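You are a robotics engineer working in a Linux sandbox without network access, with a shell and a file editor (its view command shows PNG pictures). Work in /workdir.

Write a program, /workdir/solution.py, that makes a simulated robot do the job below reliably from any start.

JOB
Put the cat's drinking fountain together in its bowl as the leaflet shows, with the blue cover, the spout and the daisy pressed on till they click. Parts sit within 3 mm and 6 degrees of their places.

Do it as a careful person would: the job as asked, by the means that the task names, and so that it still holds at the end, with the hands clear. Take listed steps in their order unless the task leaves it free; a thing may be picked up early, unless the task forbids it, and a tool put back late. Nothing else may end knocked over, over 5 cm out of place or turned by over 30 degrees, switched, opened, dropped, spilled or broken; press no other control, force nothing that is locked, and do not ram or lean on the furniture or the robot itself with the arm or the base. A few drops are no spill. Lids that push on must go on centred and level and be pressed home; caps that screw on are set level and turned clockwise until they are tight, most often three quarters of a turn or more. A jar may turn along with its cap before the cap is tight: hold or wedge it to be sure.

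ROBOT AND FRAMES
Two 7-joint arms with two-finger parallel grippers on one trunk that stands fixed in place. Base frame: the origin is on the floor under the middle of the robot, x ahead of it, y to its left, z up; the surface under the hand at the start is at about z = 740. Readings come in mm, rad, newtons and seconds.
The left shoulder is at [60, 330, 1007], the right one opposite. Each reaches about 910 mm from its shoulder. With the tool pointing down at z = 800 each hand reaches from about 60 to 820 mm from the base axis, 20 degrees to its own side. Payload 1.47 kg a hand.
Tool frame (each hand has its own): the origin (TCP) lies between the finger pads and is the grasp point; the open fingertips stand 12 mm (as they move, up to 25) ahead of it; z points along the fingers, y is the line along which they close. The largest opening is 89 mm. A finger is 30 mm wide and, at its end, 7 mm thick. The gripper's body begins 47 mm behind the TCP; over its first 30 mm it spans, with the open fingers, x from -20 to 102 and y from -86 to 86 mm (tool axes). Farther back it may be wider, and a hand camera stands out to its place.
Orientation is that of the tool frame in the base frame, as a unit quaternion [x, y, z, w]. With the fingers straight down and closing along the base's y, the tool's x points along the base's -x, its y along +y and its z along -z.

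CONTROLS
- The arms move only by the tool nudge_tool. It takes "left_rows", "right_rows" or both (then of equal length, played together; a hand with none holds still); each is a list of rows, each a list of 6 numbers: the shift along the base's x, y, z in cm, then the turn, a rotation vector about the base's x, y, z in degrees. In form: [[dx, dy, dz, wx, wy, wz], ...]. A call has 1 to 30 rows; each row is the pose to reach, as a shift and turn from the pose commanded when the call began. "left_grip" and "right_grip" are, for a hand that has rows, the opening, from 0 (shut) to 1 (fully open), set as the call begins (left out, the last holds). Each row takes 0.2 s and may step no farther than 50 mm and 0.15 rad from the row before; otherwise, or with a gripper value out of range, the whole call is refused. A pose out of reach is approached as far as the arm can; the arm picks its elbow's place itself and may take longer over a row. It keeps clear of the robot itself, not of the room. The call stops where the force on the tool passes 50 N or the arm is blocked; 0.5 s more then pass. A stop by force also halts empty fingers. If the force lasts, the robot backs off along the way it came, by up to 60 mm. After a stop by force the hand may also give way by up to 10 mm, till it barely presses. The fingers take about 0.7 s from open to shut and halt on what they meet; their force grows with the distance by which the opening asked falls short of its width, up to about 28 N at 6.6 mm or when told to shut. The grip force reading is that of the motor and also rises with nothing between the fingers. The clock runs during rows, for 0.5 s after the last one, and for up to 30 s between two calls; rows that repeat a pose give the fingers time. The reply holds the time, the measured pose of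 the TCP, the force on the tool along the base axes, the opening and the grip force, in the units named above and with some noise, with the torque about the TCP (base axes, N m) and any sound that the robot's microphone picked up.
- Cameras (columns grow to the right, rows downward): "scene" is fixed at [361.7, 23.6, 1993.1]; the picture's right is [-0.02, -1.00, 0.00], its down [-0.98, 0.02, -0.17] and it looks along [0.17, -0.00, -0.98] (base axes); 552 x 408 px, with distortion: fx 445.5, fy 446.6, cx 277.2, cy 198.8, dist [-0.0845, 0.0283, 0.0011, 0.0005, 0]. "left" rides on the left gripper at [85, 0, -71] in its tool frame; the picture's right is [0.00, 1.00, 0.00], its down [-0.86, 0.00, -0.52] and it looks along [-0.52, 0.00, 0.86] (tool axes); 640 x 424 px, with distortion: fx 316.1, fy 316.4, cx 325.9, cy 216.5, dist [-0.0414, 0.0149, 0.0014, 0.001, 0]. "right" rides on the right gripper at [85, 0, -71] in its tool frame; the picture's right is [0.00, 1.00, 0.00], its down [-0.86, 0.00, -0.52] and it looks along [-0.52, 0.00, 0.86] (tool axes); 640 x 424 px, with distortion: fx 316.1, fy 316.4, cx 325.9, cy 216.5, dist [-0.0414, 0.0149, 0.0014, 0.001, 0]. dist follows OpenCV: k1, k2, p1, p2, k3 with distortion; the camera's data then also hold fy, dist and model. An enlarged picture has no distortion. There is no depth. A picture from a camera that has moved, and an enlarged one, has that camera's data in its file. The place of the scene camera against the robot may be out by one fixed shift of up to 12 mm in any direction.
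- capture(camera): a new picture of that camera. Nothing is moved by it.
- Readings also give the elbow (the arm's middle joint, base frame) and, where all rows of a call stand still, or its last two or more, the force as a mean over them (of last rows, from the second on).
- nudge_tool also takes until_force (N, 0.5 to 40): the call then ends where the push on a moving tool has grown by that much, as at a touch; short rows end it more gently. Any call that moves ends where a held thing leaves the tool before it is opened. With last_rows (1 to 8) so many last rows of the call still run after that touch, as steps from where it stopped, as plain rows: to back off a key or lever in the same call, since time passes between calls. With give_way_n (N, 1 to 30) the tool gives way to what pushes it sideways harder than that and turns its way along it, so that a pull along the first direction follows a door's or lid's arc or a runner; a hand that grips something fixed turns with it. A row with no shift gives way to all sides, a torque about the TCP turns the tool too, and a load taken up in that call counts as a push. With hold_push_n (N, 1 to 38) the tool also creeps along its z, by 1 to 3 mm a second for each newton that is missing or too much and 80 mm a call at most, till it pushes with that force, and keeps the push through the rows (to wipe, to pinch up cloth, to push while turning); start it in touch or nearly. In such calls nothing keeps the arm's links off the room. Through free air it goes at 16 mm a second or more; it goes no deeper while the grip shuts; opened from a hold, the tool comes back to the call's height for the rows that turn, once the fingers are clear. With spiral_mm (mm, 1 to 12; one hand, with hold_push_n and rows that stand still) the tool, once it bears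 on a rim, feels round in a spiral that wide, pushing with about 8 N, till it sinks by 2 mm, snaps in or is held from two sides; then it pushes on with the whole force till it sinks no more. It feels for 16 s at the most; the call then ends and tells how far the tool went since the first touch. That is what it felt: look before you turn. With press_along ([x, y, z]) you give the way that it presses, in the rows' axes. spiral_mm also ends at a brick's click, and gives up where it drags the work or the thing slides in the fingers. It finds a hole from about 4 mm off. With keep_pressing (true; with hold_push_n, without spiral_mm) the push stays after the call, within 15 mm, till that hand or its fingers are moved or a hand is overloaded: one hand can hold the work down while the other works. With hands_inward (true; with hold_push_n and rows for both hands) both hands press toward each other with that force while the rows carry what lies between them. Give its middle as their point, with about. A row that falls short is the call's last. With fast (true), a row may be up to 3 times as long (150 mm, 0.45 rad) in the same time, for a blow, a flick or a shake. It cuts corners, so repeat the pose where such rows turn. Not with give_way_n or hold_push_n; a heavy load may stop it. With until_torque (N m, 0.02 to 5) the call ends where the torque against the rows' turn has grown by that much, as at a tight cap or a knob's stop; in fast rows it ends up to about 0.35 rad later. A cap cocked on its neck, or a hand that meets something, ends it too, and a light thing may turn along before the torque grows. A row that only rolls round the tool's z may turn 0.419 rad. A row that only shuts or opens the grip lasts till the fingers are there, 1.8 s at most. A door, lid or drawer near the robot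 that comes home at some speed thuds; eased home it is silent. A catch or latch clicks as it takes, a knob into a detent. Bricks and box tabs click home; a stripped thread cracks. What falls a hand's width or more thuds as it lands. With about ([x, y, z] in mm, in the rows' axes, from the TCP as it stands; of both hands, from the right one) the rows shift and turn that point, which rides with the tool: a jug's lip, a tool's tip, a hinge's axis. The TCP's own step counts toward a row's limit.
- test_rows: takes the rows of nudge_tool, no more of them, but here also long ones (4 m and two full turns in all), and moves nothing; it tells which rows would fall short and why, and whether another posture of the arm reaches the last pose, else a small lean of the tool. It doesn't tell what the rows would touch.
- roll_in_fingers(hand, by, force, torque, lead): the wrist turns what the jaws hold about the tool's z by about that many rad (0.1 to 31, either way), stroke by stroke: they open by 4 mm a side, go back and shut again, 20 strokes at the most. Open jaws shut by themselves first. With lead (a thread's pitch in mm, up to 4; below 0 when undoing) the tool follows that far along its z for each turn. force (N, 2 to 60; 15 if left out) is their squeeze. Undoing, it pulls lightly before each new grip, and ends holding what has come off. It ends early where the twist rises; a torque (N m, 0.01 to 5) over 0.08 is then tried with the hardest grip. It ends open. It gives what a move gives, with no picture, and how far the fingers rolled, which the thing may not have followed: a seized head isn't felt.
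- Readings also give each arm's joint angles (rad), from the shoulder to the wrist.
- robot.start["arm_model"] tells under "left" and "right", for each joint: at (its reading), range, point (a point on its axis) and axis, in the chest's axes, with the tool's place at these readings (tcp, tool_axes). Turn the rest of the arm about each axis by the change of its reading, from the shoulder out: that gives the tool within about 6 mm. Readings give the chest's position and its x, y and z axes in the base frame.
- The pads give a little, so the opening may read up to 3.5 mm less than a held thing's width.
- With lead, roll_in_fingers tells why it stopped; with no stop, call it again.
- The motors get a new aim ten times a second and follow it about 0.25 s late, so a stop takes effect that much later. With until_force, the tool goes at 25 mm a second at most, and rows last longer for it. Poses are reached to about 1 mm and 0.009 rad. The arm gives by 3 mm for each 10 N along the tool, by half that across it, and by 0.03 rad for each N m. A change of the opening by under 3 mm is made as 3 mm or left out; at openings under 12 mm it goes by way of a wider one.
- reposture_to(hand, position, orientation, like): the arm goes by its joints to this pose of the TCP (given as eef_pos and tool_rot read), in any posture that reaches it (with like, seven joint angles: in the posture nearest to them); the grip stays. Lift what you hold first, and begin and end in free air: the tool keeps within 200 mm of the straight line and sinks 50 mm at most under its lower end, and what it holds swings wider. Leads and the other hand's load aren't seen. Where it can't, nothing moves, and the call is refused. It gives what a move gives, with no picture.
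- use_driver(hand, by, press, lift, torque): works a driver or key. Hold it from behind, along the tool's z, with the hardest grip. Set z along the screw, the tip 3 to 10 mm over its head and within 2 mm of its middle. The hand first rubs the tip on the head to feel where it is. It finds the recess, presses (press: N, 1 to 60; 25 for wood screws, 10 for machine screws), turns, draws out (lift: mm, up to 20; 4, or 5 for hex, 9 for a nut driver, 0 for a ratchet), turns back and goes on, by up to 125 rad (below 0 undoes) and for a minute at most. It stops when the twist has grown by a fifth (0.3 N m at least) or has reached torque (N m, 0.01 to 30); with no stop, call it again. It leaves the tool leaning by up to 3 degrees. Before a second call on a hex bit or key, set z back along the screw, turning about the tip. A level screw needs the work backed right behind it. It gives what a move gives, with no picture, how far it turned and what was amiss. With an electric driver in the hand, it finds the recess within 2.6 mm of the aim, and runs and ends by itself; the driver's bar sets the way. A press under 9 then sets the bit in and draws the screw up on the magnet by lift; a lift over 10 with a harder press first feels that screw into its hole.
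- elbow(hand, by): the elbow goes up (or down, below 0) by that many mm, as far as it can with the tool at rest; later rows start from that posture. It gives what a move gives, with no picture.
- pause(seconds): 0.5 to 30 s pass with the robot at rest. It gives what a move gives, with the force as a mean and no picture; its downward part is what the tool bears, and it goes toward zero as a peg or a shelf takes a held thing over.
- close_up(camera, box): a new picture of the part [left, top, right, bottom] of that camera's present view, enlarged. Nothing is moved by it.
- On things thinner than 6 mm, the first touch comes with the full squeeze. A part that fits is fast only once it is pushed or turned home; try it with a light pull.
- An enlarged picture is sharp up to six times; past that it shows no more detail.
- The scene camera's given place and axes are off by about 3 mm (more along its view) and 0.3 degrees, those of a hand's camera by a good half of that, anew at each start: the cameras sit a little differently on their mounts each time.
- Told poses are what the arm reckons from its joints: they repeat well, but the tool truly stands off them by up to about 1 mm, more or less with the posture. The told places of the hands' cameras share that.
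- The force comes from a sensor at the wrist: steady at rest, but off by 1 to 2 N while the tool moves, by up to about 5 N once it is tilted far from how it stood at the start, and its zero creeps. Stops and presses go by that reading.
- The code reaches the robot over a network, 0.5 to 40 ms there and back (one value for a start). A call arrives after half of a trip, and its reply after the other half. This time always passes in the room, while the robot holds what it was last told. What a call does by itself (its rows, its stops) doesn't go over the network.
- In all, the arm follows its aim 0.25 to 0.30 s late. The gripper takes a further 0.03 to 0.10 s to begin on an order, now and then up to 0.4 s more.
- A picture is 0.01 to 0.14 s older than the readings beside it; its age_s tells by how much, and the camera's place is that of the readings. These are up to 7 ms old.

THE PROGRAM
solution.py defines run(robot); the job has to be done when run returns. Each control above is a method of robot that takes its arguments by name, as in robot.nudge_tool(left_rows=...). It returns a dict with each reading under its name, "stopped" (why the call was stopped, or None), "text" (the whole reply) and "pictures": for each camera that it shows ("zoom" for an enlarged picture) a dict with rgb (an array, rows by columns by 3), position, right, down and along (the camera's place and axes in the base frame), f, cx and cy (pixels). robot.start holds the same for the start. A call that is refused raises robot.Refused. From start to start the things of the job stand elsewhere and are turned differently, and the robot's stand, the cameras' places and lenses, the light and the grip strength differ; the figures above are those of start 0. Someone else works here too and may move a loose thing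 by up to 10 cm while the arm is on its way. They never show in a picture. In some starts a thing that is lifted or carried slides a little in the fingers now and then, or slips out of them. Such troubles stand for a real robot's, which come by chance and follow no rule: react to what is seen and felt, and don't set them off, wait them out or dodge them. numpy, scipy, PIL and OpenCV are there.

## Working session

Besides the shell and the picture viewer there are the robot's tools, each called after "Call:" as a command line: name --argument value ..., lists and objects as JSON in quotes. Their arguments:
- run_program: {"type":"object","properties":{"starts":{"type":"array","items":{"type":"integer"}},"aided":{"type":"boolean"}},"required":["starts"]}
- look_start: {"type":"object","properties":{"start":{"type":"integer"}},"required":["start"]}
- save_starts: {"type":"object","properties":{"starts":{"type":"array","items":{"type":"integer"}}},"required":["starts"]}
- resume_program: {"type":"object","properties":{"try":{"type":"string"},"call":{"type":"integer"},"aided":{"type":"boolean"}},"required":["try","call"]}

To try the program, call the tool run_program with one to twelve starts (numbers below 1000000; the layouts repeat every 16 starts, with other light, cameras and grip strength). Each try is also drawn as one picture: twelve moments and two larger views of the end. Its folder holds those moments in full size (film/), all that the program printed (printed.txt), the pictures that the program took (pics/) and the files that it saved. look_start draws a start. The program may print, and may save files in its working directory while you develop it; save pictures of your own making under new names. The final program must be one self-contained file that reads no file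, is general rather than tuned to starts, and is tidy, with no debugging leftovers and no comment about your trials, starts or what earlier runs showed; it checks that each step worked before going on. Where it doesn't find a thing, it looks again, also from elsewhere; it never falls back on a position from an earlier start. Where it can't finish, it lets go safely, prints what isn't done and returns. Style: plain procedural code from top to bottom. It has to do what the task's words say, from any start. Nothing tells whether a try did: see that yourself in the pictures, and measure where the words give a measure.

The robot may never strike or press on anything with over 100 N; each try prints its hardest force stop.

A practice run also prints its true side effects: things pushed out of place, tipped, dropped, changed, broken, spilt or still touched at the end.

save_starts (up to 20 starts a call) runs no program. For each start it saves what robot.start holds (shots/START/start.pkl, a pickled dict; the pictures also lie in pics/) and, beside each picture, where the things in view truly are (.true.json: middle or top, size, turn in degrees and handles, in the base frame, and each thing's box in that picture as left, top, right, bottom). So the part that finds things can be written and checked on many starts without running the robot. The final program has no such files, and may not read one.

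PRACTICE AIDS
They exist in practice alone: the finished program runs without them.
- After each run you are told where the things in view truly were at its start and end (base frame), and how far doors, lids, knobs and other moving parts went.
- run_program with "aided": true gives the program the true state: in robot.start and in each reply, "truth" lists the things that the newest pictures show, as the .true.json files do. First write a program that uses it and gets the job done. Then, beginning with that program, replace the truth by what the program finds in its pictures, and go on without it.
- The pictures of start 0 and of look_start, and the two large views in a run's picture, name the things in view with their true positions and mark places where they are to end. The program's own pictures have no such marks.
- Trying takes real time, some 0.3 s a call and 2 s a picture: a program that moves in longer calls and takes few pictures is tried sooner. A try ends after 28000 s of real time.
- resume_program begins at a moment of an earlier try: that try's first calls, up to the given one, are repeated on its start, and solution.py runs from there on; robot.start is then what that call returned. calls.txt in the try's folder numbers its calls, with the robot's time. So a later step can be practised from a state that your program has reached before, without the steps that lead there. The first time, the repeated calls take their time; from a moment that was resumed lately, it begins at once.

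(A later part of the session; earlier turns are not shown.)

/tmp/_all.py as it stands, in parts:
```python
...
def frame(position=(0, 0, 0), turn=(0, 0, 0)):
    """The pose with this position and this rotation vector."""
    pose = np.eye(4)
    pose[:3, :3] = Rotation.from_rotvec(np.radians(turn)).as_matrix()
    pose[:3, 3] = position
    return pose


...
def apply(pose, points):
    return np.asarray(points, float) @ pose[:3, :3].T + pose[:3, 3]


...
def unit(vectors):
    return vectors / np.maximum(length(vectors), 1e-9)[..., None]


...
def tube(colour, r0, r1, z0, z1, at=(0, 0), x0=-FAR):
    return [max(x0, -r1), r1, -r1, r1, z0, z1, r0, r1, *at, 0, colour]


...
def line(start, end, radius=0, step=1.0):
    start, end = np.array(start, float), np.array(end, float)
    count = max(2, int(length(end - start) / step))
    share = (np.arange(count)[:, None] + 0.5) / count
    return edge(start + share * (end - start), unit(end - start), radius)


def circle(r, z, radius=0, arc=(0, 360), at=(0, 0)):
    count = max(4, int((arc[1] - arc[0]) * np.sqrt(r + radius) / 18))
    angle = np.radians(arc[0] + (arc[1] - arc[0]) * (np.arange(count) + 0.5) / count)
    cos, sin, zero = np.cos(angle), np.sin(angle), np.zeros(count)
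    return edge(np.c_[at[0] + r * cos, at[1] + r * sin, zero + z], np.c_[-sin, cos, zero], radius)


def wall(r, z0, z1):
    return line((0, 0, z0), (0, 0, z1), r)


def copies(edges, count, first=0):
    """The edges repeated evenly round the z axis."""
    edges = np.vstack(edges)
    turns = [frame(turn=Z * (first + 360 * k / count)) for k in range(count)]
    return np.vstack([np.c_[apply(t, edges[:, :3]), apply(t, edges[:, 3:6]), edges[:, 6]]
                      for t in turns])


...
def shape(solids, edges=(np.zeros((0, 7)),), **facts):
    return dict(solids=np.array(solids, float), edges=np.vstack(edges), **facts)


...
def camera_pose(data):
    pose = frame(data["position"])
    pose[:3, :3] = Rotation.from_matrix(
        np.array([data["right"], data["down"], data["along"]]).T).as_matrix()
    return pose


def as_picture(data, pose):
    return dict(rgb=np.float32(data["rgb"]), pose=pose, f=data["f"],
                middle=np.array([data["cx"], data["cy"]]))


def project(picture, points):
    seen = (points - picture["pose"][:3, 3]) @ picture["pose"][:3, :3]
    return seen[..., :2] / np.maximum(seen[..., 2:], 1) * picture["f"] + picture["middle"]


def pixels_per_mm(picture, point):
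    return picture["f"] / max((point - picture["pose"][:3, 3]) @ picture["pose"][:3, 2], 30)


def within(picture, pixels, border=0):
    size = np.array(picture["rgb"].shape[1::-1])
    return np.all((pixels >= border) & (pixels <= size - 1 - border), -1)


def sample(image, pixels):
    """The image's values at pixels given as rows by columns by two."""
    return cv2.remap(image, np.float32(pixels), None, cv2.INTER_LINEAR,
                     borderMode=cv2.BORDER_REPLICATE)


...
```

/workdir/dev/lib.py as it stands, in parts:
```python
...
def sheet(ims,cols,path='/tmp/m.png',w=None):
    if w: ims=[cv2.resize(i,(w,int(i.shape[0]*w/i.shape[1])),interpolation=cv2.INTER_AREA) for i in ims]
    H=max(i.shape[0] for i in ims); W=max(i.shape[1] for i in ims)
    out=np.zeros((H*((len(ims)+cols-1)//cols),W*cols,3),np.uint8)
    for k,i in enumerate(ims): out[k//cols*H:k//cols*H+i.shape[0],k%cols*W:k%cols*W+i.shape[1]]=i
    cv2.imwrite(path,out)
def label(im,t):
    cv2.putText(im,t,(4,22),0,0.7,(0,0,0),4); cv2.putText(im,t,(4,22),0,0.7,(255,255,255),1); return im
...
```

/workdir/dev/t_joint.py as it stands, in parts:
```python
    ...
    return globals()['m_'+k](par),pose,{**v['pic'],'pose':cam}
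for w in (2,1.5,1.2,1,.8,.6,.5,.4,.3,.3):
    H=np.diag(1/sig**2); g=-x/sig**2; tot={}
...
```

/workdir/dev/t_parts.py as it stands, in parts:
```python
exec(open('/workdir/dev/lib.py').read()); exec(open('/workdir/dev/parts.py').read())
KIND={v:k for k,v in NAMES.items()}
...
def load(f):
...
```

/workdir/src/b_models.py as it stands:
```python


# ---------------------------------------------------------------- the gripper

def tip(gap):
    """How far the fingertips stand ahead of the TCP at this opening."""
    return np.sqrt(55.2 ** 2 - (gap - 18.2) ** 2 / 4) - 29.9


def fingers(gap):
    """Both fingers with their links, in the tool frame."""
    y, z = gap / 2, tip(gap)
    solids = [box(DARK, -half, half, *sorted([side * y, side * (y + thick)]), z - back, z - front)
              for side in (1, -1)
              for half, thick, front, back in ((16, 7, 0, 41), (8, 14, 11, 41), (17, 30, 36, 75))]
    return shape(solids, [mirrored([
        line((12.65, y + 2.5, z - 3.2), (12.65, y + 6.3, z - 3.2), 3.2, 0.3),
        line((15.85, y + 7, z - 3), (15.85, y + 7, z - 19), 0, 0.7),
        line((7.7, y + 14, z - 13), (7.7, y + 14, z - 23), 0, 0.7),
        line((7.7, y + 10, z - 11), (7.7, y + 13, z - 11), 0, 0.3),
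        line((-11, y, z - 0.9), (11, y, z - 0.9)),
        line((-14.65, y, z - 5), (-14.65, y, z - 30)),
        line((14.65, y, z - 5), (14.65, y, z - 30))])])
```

View /tmp/m.png

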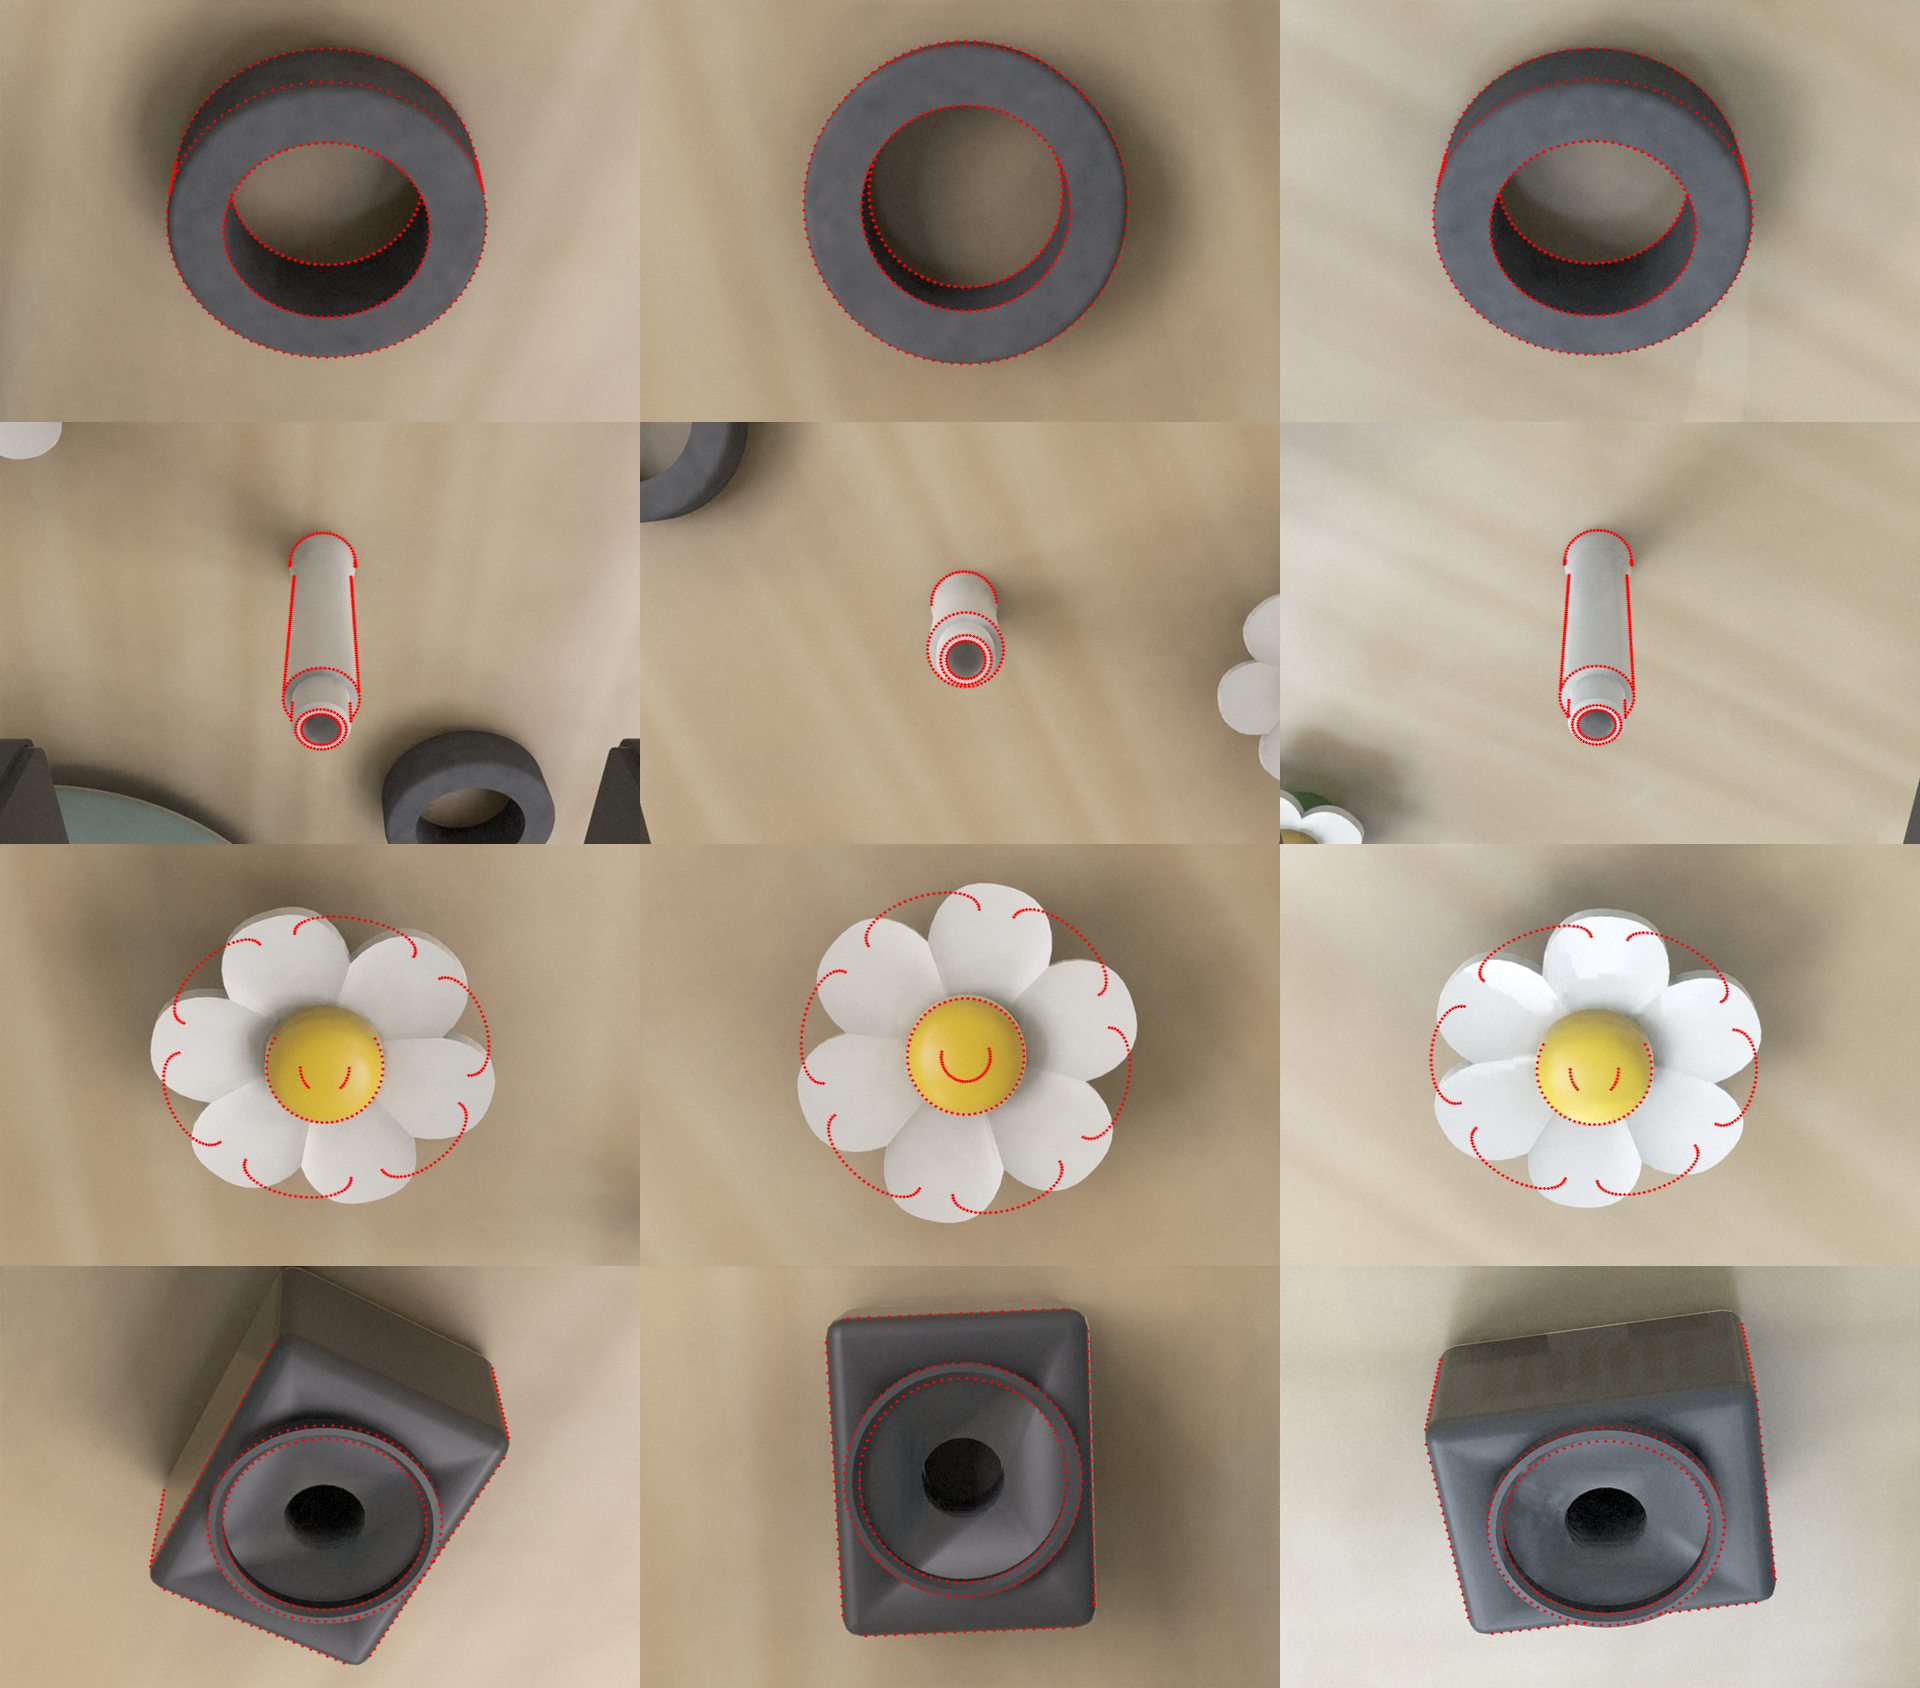

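```bash
cd /workdir; python3 - <<'E'
s=open('src/b_models.py').read()
s=s.replace("y, z = gap / 2, tip(gap)","y, z = 0.506 * gap, tip(gap)").replace("12.65","12.8").replace("15.85","16").replace("y + 7, z - 3), (16, y + 7,","y + 7.05, z - 3), (16, y + 7.05,").replace("7.7, y + 14,","7.8, y + 14.15,").replace("7.7","7.8").replace("z - 11)","z - 11.1)").replace("14.65","14.85")
open('src/b_models.py','w').write(s)
s=open('dev/parts.py').read()
s+='''
P_rotor=dict(rm=5.43,z0=0.29,t=0.98,R=9.95,h=24.08) # 0.9
P_foam=dict(R=29.06,ri=18.58,h=17.91,r=1.96,q=0.3) # 0.93
P_spout=dict(rf=9.57,z0=0.05,R=8.05,h=67.78,rp=6.03,rt=5.05,H=77.83,rb=3.90) # 0.88
P_tray=dict(R=85.71,R0=85.36,ri=83.00,h=25.97,ro=13.06,rb=9.99,hh=11.76,t=1.49,hd=16.63,zb=1.) # 0.9
P_filter=dict(R=81.13,h=9.26,x=3.22,rn=15.61,Rp=74.43,hp=10.79,xp=9.93,yp=8.86,t=2.04,t0=25.00,t1=60.00,H=23.28) # 0.95
P_dish=dict(R=96.20,h=15.89,ro=11.89,rb=8.97,hh=5.74,zb=0,rf=88.33,hf=2.51) # 0.79
P_bowl=dict(R=91.95,h=90.38,r=2.47,x=26.16,y=21.14,t=2.76,hc=15.48,g=12.21) # 0.93
P_cover=dict(R=14.99,z0=-0.03,h=13.49,rn=5.02,rt=4.01,H=26.98,rb=2.94,hn=26,h2=15) # 0.92
def m_cover(p,a=None):
    e=[circle(p['R'],p['z0']),wall(p['R'],1,13),circle(p['R'],p['h']),wall(p['rn'],16,25),circle(p['rt'],p['H']),circle(p['rb'],p['H']),circle(p['rn'],p['hn']),circle(p['rn']+.1,p['h2'])]
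    return shape([tube(BLUE,0,p['R'],0,p['h']),tube(BLUE,0,p['R']-1.5,0,14.5),tube(BLUE,0,p['rt'],14,p['H']),tube(BLUE,0,p['rn'],14,p['hn'])],e)
def m_motor(p,a=None):
    r=p['r']; x,y,h=p['x']-r,p['y']-r,p['h']-r
    e=[copies([line((-x,y,h),(x,y,h),r,1.5),line((x,-y,h),(x,y,h),r,1.5),line((x,y,r),(x,y,h),r,1.5),line((x,-y,r),(x,-y,h),r,1.5),
        line((-x,p['yb'],0),(x,p['yb'],0),0,1.5),line((p['xb'],-y,0),(p['xb'],y,0),0,1.5)],2),
       circle(p['ro'],p['hc']),circle(p['ri'],p['hc']),circle(p['rw'],p['hw']),circle(p['ri'],p['hw']),circle(p['ro'],p['hw'])]
    return shape([box(DARK,-24.5,24.5,-y,y,0,h+1),box(DARK,-x,x,-19.5,19.5,0,h+1),box(DARK,-x,x,-y,y,0,29.5),tube(DARK,p['ri'],p['ro'],29,p['hc'])],e)
P_motor=dict(r=2.73,x=24.9,y=19.9,h=30.1,ro=17.5,ri=15.5,hc=33,rw=6.2,hw=30,xb=25,yb=20)
def m_daisy(p,a=None):
    pet=circle(p['rp'],0,0,(-85,85)); T=frame((p['c'],0,p['h']),(0,-p['tl'],0)); pet[:,0]*=p['el']; pet[:,3]*=p['el']; pet[:,3:6]=unit(pet[:,3:6])
    pet=np.c_[apply(T,pet[:,:3]),pet[:,3:6]@T[:3,:3].T,pet[:,6]]
    e=[copies([pet],7,p['ph']),circle(p['rk']-p['r'],p['H']-p['r'],p['r'])[:int(360*np.sqrt(p['rk'])/18)*2],circle(p['rb'],p['hb'])]
    return shape([tube(DARK,0,10,0,13),tube(LIGHT,0,20,13,15),tube(YELLOW,0,p['rk']-.3,15,p['H']-p['r']),tube(YELLOW,0,6,15,p['H']-1.5)],e)
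P_daisy=dict(rp=9.5,c=17,h=19,tl=15,el=1.05,ph=0,rk=9.5,r=7,H=28,rb=9.5,hb=17)
'''
open('dev/parts.py','w').write(s)
E
python3 dev/t_joint.py motor,rotor,cover,foam,spout,tray,filter,dish,bowl,daisy daisy,motor,cover
```

```text
P_motor=dict(r=2.64,x=24.88,y=19.81,h=30.19,ro=17.77,ri=15.68,hc=32.30,rw=6.24,hw=30.20,xb=24.32,yb=19.53) # 0.7
P_rotor=dict(rm=5.44,z0=0.09,t=0.98,R=9.96,h=23.93) # 0.9
P_cover=dict(R=15.01,z0=-0.08,h=13.43,rn=5.02,rt=2.95,H=26.94,rb=2.95,hn=25.92,h2=15.19) # 0.93
P_foam=dict(R=29.08,ri=18.61,h=17.91,r=1.94,q=-0.00) # 0.93
P_spout=dict(rf=9.59,z0=-0.02,R=8.07,h=67.70,rp=6.04,rt=5.07,H=77.76,rb=3.90) # 0.88
P_tray=dict(R=85.80,R0=85.36,ri=83.09,h=25.95,ro=13.07,rb=9.99,hh=11.74,t=1.49,hd=16.60,zb=1.75) # 0.9
P_filter=dict(R=81.23,h=9.15,x=3.22,rn=15.63,Rp=74.52,hp=10.68,xp=9.94,yp=8.88,t=2.07,t0=25.00,t1=60.00,H=23.00) # 0.95
P_dish=dict(R=96.33,h=15.76,ro=11.91,rb=8.98,hh=5.58,zb=5.43,rf=88.57,hf=2.13) # 0.79
P_bowl=dict(R=91.90,h=90.57,r=2.40,x=26.17,y=21.15,t=2.76,hc=15.51,g=12.22) # 0.93
P_daisy=dict(rp=8.19,c=22.30,h=21.01,tl=15.15,el=0.58,ph=0.18,rk=9.94,r=8.85,H=28.21,rb=10.27,hb=16.93) # 0.32
_start2 left [-0.5   0.42 -0.27  0.01  0.07 -0.03] [0.42 0.32 0.26 0.06 0.08 0.12]
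_start2 right [ 0.24 -0.41 -0.58 -0.18  0.01  0.14] [0.13 0.09 0.21 0.02 0.03 0.06]
_start4 left [ 0.07 -0.34 -0.07 -0.2   0.01  0.07] [0.16 0.11 0.21 0.02 0.03 0.07]
_start4 right [-0.18  0.19  0.05  0.02  0.09  0.  ] [0.14 0.11 0.22 0.02 0.03 0.07]
```

View /tmp/m.png

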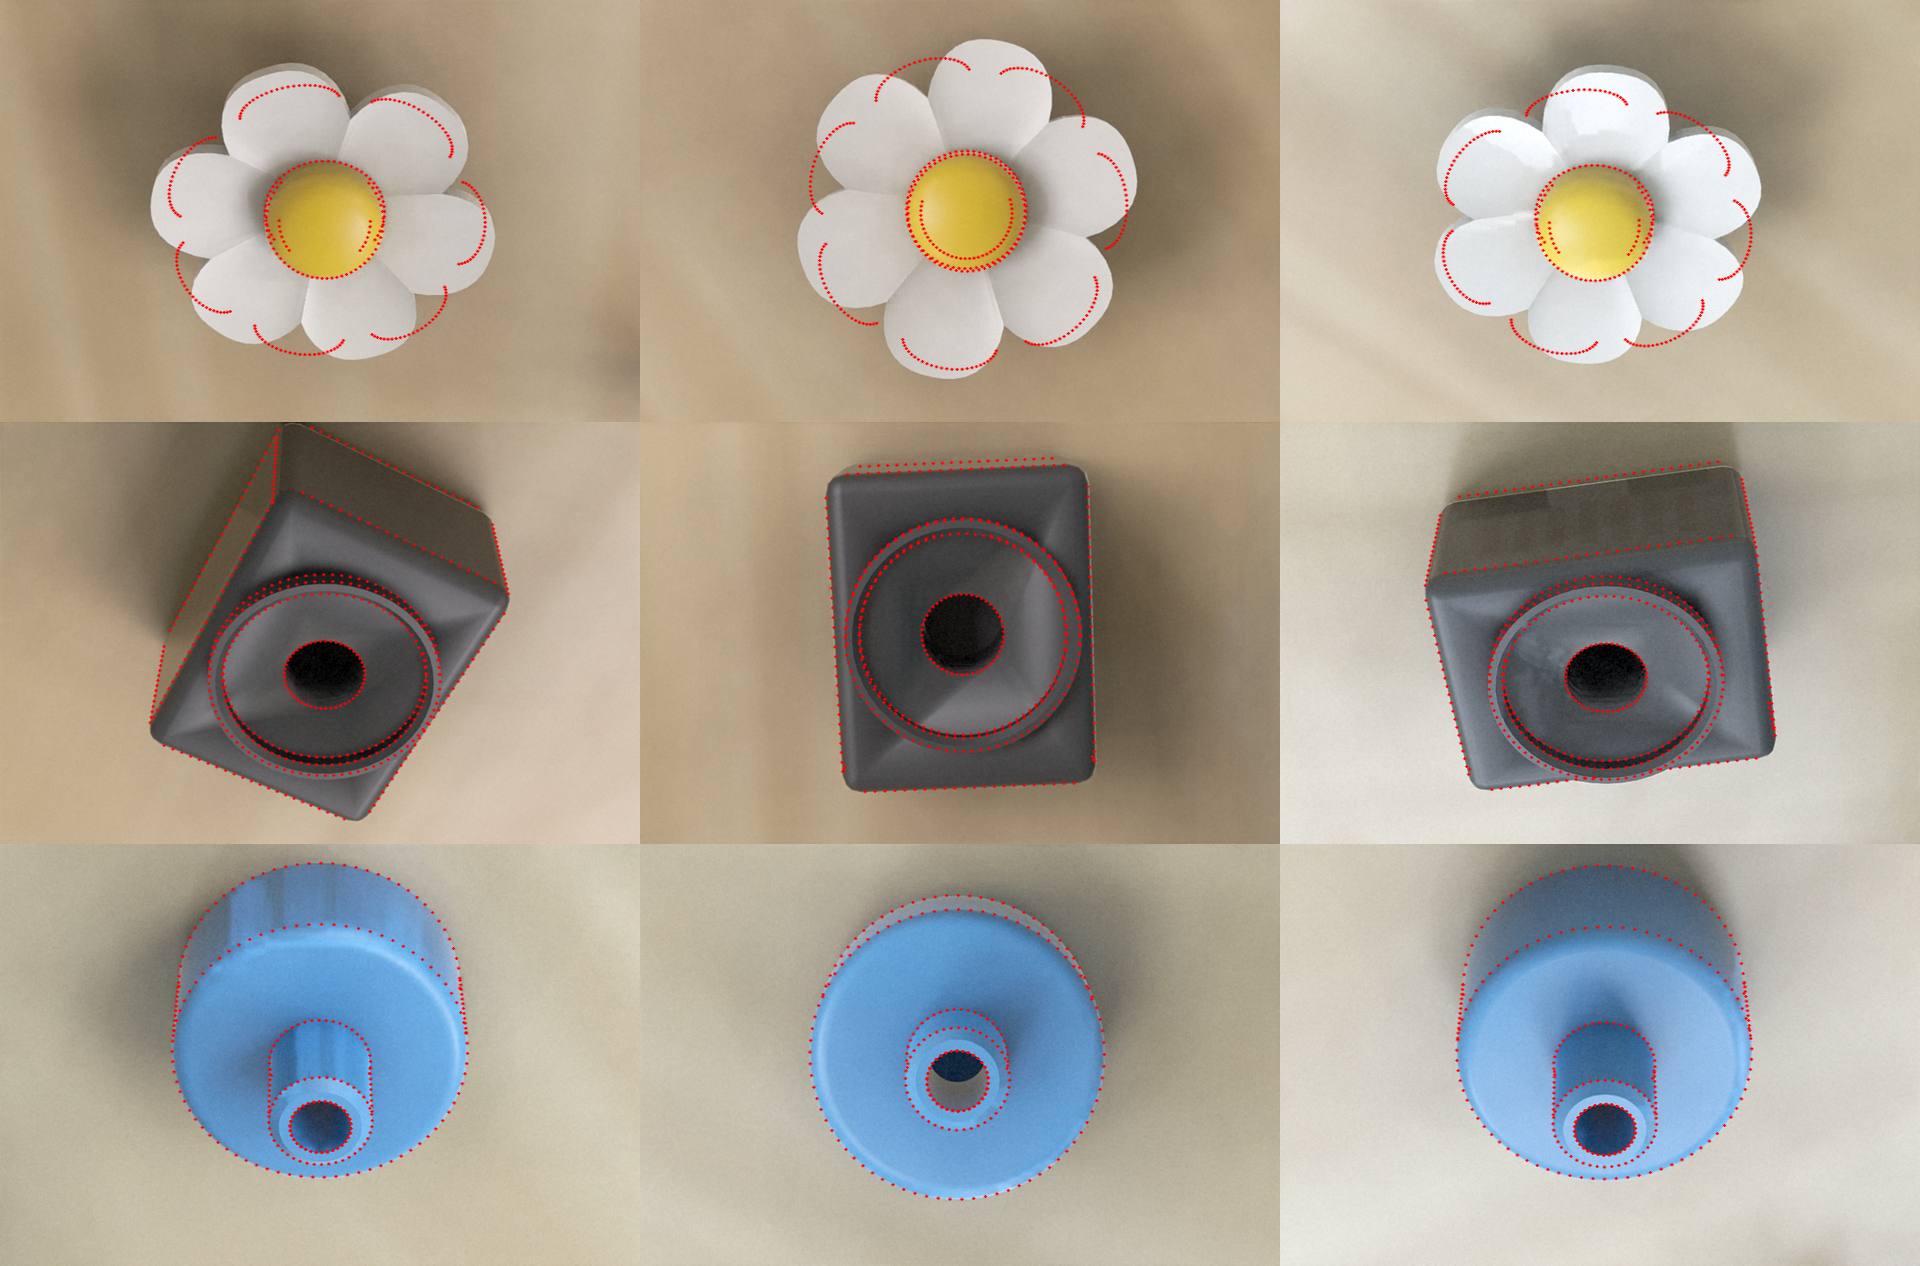

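```bash
cd /workdir; cat >> dev/parts.py <<'E'
def m_motor(p,a=None):
    r=p['r']; x,y,h=p['x']-r,p['y']-r,p['h']-r
    e=[copies([line((-x,y,h),(x,y,h),r,1.5),line((x,-y,h),(x,y,h),r,1.5),line((x,y,r),(x,y,h),r,1.5),line((x,-y,r),(x,-y,h),r,1.5),
        line((-x,y,p['b']),(x,y,p['b']),r,1.5),line((x,-y,p['b']),(x,y,p['b']),r,1.5)],2),
       circle(p['ro'],p['hc']),circle(p['ri'],p['hc']),circle(p['rw'],p['hw']),circle(p['ri'],p['hw'])]
    return shape([box(DARK,-24.5,24.5,-y,y,2,h+1),box(DARK,-x,x,-19.5,19.5,2,h+1),box(DARK,-x,x,-y,y,0,29.5),tube(DARK,p['ri'],p['ro'],29,p['hc'])],e)
P_motor=dict(r=2.64,x=24.9,y=19.9,h=30.1,ro=17.5,ri=15.6,hc=33.2,rw=6.2,hw=30.1,b=2.6)
def m_daisy(p,a=None):
    pet=circle(p['rp'],0,0,(-85,85)); T=frame((p['c'],0,p['h']),(0,-p['tl'],0)); pet[:,0]*=p['el']; pet[:,3]*=p['el']; pet[:,3:6]=unit(pet[:,3:6])
    pet=np.c_[apply(T,pet[:,:3]),pet[:,3:6]@T[:3,:3].T,pet[:,6]]
    k=circle(p['rk']-p['r'],p['H']-p['r'],p['r'])
    e=[copies([pet],6,p['ph']),k,circle(p['rb'],p['hb'])]
    return shape([tube(DARK,0,10,0,13),tube(LIGHT,0,20,13,15),tube(YELLOW,0,p['rk']-.3,15,p['H']-p['r']),tube(YELLOW,0,7.5,15,p['H']-2)],e)
P_daisy=dict(rp=10,c=18,h=19,tl=15,el=1.0,ph=30,rk=9.5,r=7,H=28,rb=10,hb=17)
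P_cover['rt']=4
E
sed -i 's/^for w in (2,1.5,1.2,1,.8,.6,.5,.4,.3,.3):/for w in (1,1,.8,.6,.5,.5,.4,.4,.3,.3):/' dev/t_joint.py
python3 dev/t_joint.py motor,rotor,cover,foam,spout,tray,filter,dish,bowl,daisy daisy,motor
```

```text
P_motor=dict(r=2.68,x=24.88,y=19.80,h=30.17,ro=17.86,ri=15.67,hc=33.12,rw=6.23,hw=30.18,b=3.16) # 0.62
P_rotor=dict(rm=5.46,z0=0.11,t=0.98,R=9.97,h=23.72) # 0.89
P_cover=dict(R=14.99,z0=0.00,h=13.55,rn=5.01,rt=4.01,H=27.01,rb=2.95,hn=25.99,h2=15.25) # 0.77
P_foam=dict(R=29.08,ri=18.60,h=17.90,r=1.95,q=-0.00) # 0.93
P_spout=dict(rf=9.60,z0=0.04,R=8.06,h=67.69,rp=6.04,rt=5.06,H=77.78,rb=3.90) # 0.79
P_tray=dict(R=85.80,R0=85.36,ri=83.08,h=25.92,ro=13.07,rb=9.99,hh=11.70,t=1.49,hd=16.55,zb=1.71) # 0.9
P_filter=dict(R=81.22,h=9.15,x=3.22,rn=15.63,Rp=74.50,hp=10.68,xp=9.94,yp=8.87,t=2.07,t0=25.00,t1=60.00,H=23.00) # 0.95
P_dish=dict(R=96.31,h=15.78,ro=11.91,rb=8.98,hh=5.62,zb=5.47,rf=88.33,hf=2.51) # 0.95
P_bowl=dict(R=91.91,h=90.52,r=2.41,x=26.17,y=21.15,t=2.76,hc=15.51,g=12.22) # 0.93
P_daisy=dict(rp=9.62,c=21.80,h=22.00,tl=0.16,el=0.77,ph=30.21,rk=9.81,r=6.77,H=27.71,rb=10.09,hb=17.43) # 0.91
_start2 left [-0.49  0.42 -0.21  0.01  0.06 -0.03] [0.42 0.32 0.26 0.06 0.08 0.12]
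_start2 right [ 0.17 -0.48 -0.49 -0.2   0.02  0.13] [0.14 0.09 0.21 0.02 0.03 0.06]
_start4 left [ 0.07 -0.49 -0.01 -0.21  0.    0.08] [0.16 0.11 0.22 0.02 0.03 0.07]
_start4 right [-0.17  0.32  0.1   0.03  0.09  0.01] [0.14 0.11 0.22 0.02 0.03 0.07]
```

View /tmp/m.png

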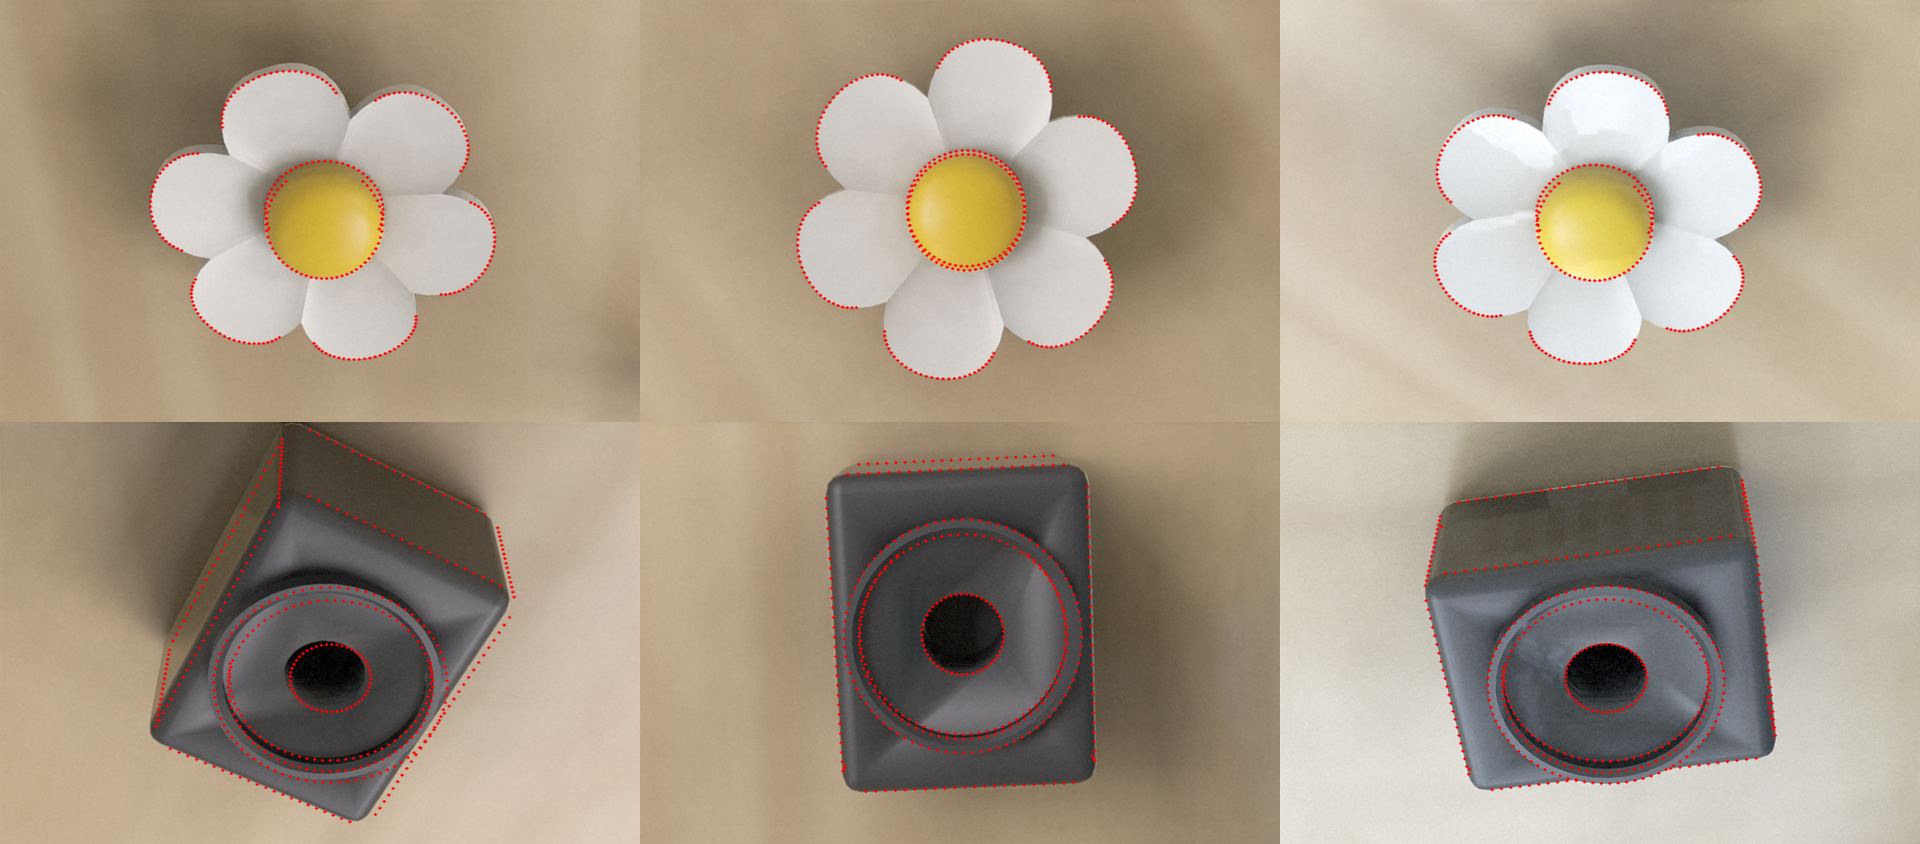

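```bash
cd /workdir; cat > /tmp/s.py <<'E'
exec(open('/workdir/dev/lib.py').read())
fs=sorted(glob.glob('runs/01[345]*/data.pkl'))
ims=[]
for f in fs[:22:2]+[fs[-1]]:
    d=pickle.load(open(f,'rb'))
    P=np.stack(np.meshgrid(np.arange(1050,300,-2.),np.arange(650,-650,-2.),indexing='ij')+[np.full((375,650),745.)],-1) if False else None
    xx,yy=np.meshgrid(np.arange(1050,300,-2.),np.arange(650,-650,-2.),indexing='ij'); P=np.dstack([xx,yy,0*xx+745])
    M=np.zeros(P.shape,np.float32)
    for t in d['tiles']:
        pic=as_picture(t,camera_pose(t)); u=project(pic,P); ok=within(pic,u); M[ok]=sample(cv2.GaussianBlur(pic['rgb'],(0,0),.7),u)[ok]
    ims.append(label(np.uint8(M[:,:,::-1]).copy(),f[5:-9]+' %.2f'%pixels_per_mm(pic,np.array([600,0,740]))))
sheet(ims,3)
E
python3 /tmp/s.py
```

```text
(no output)
```

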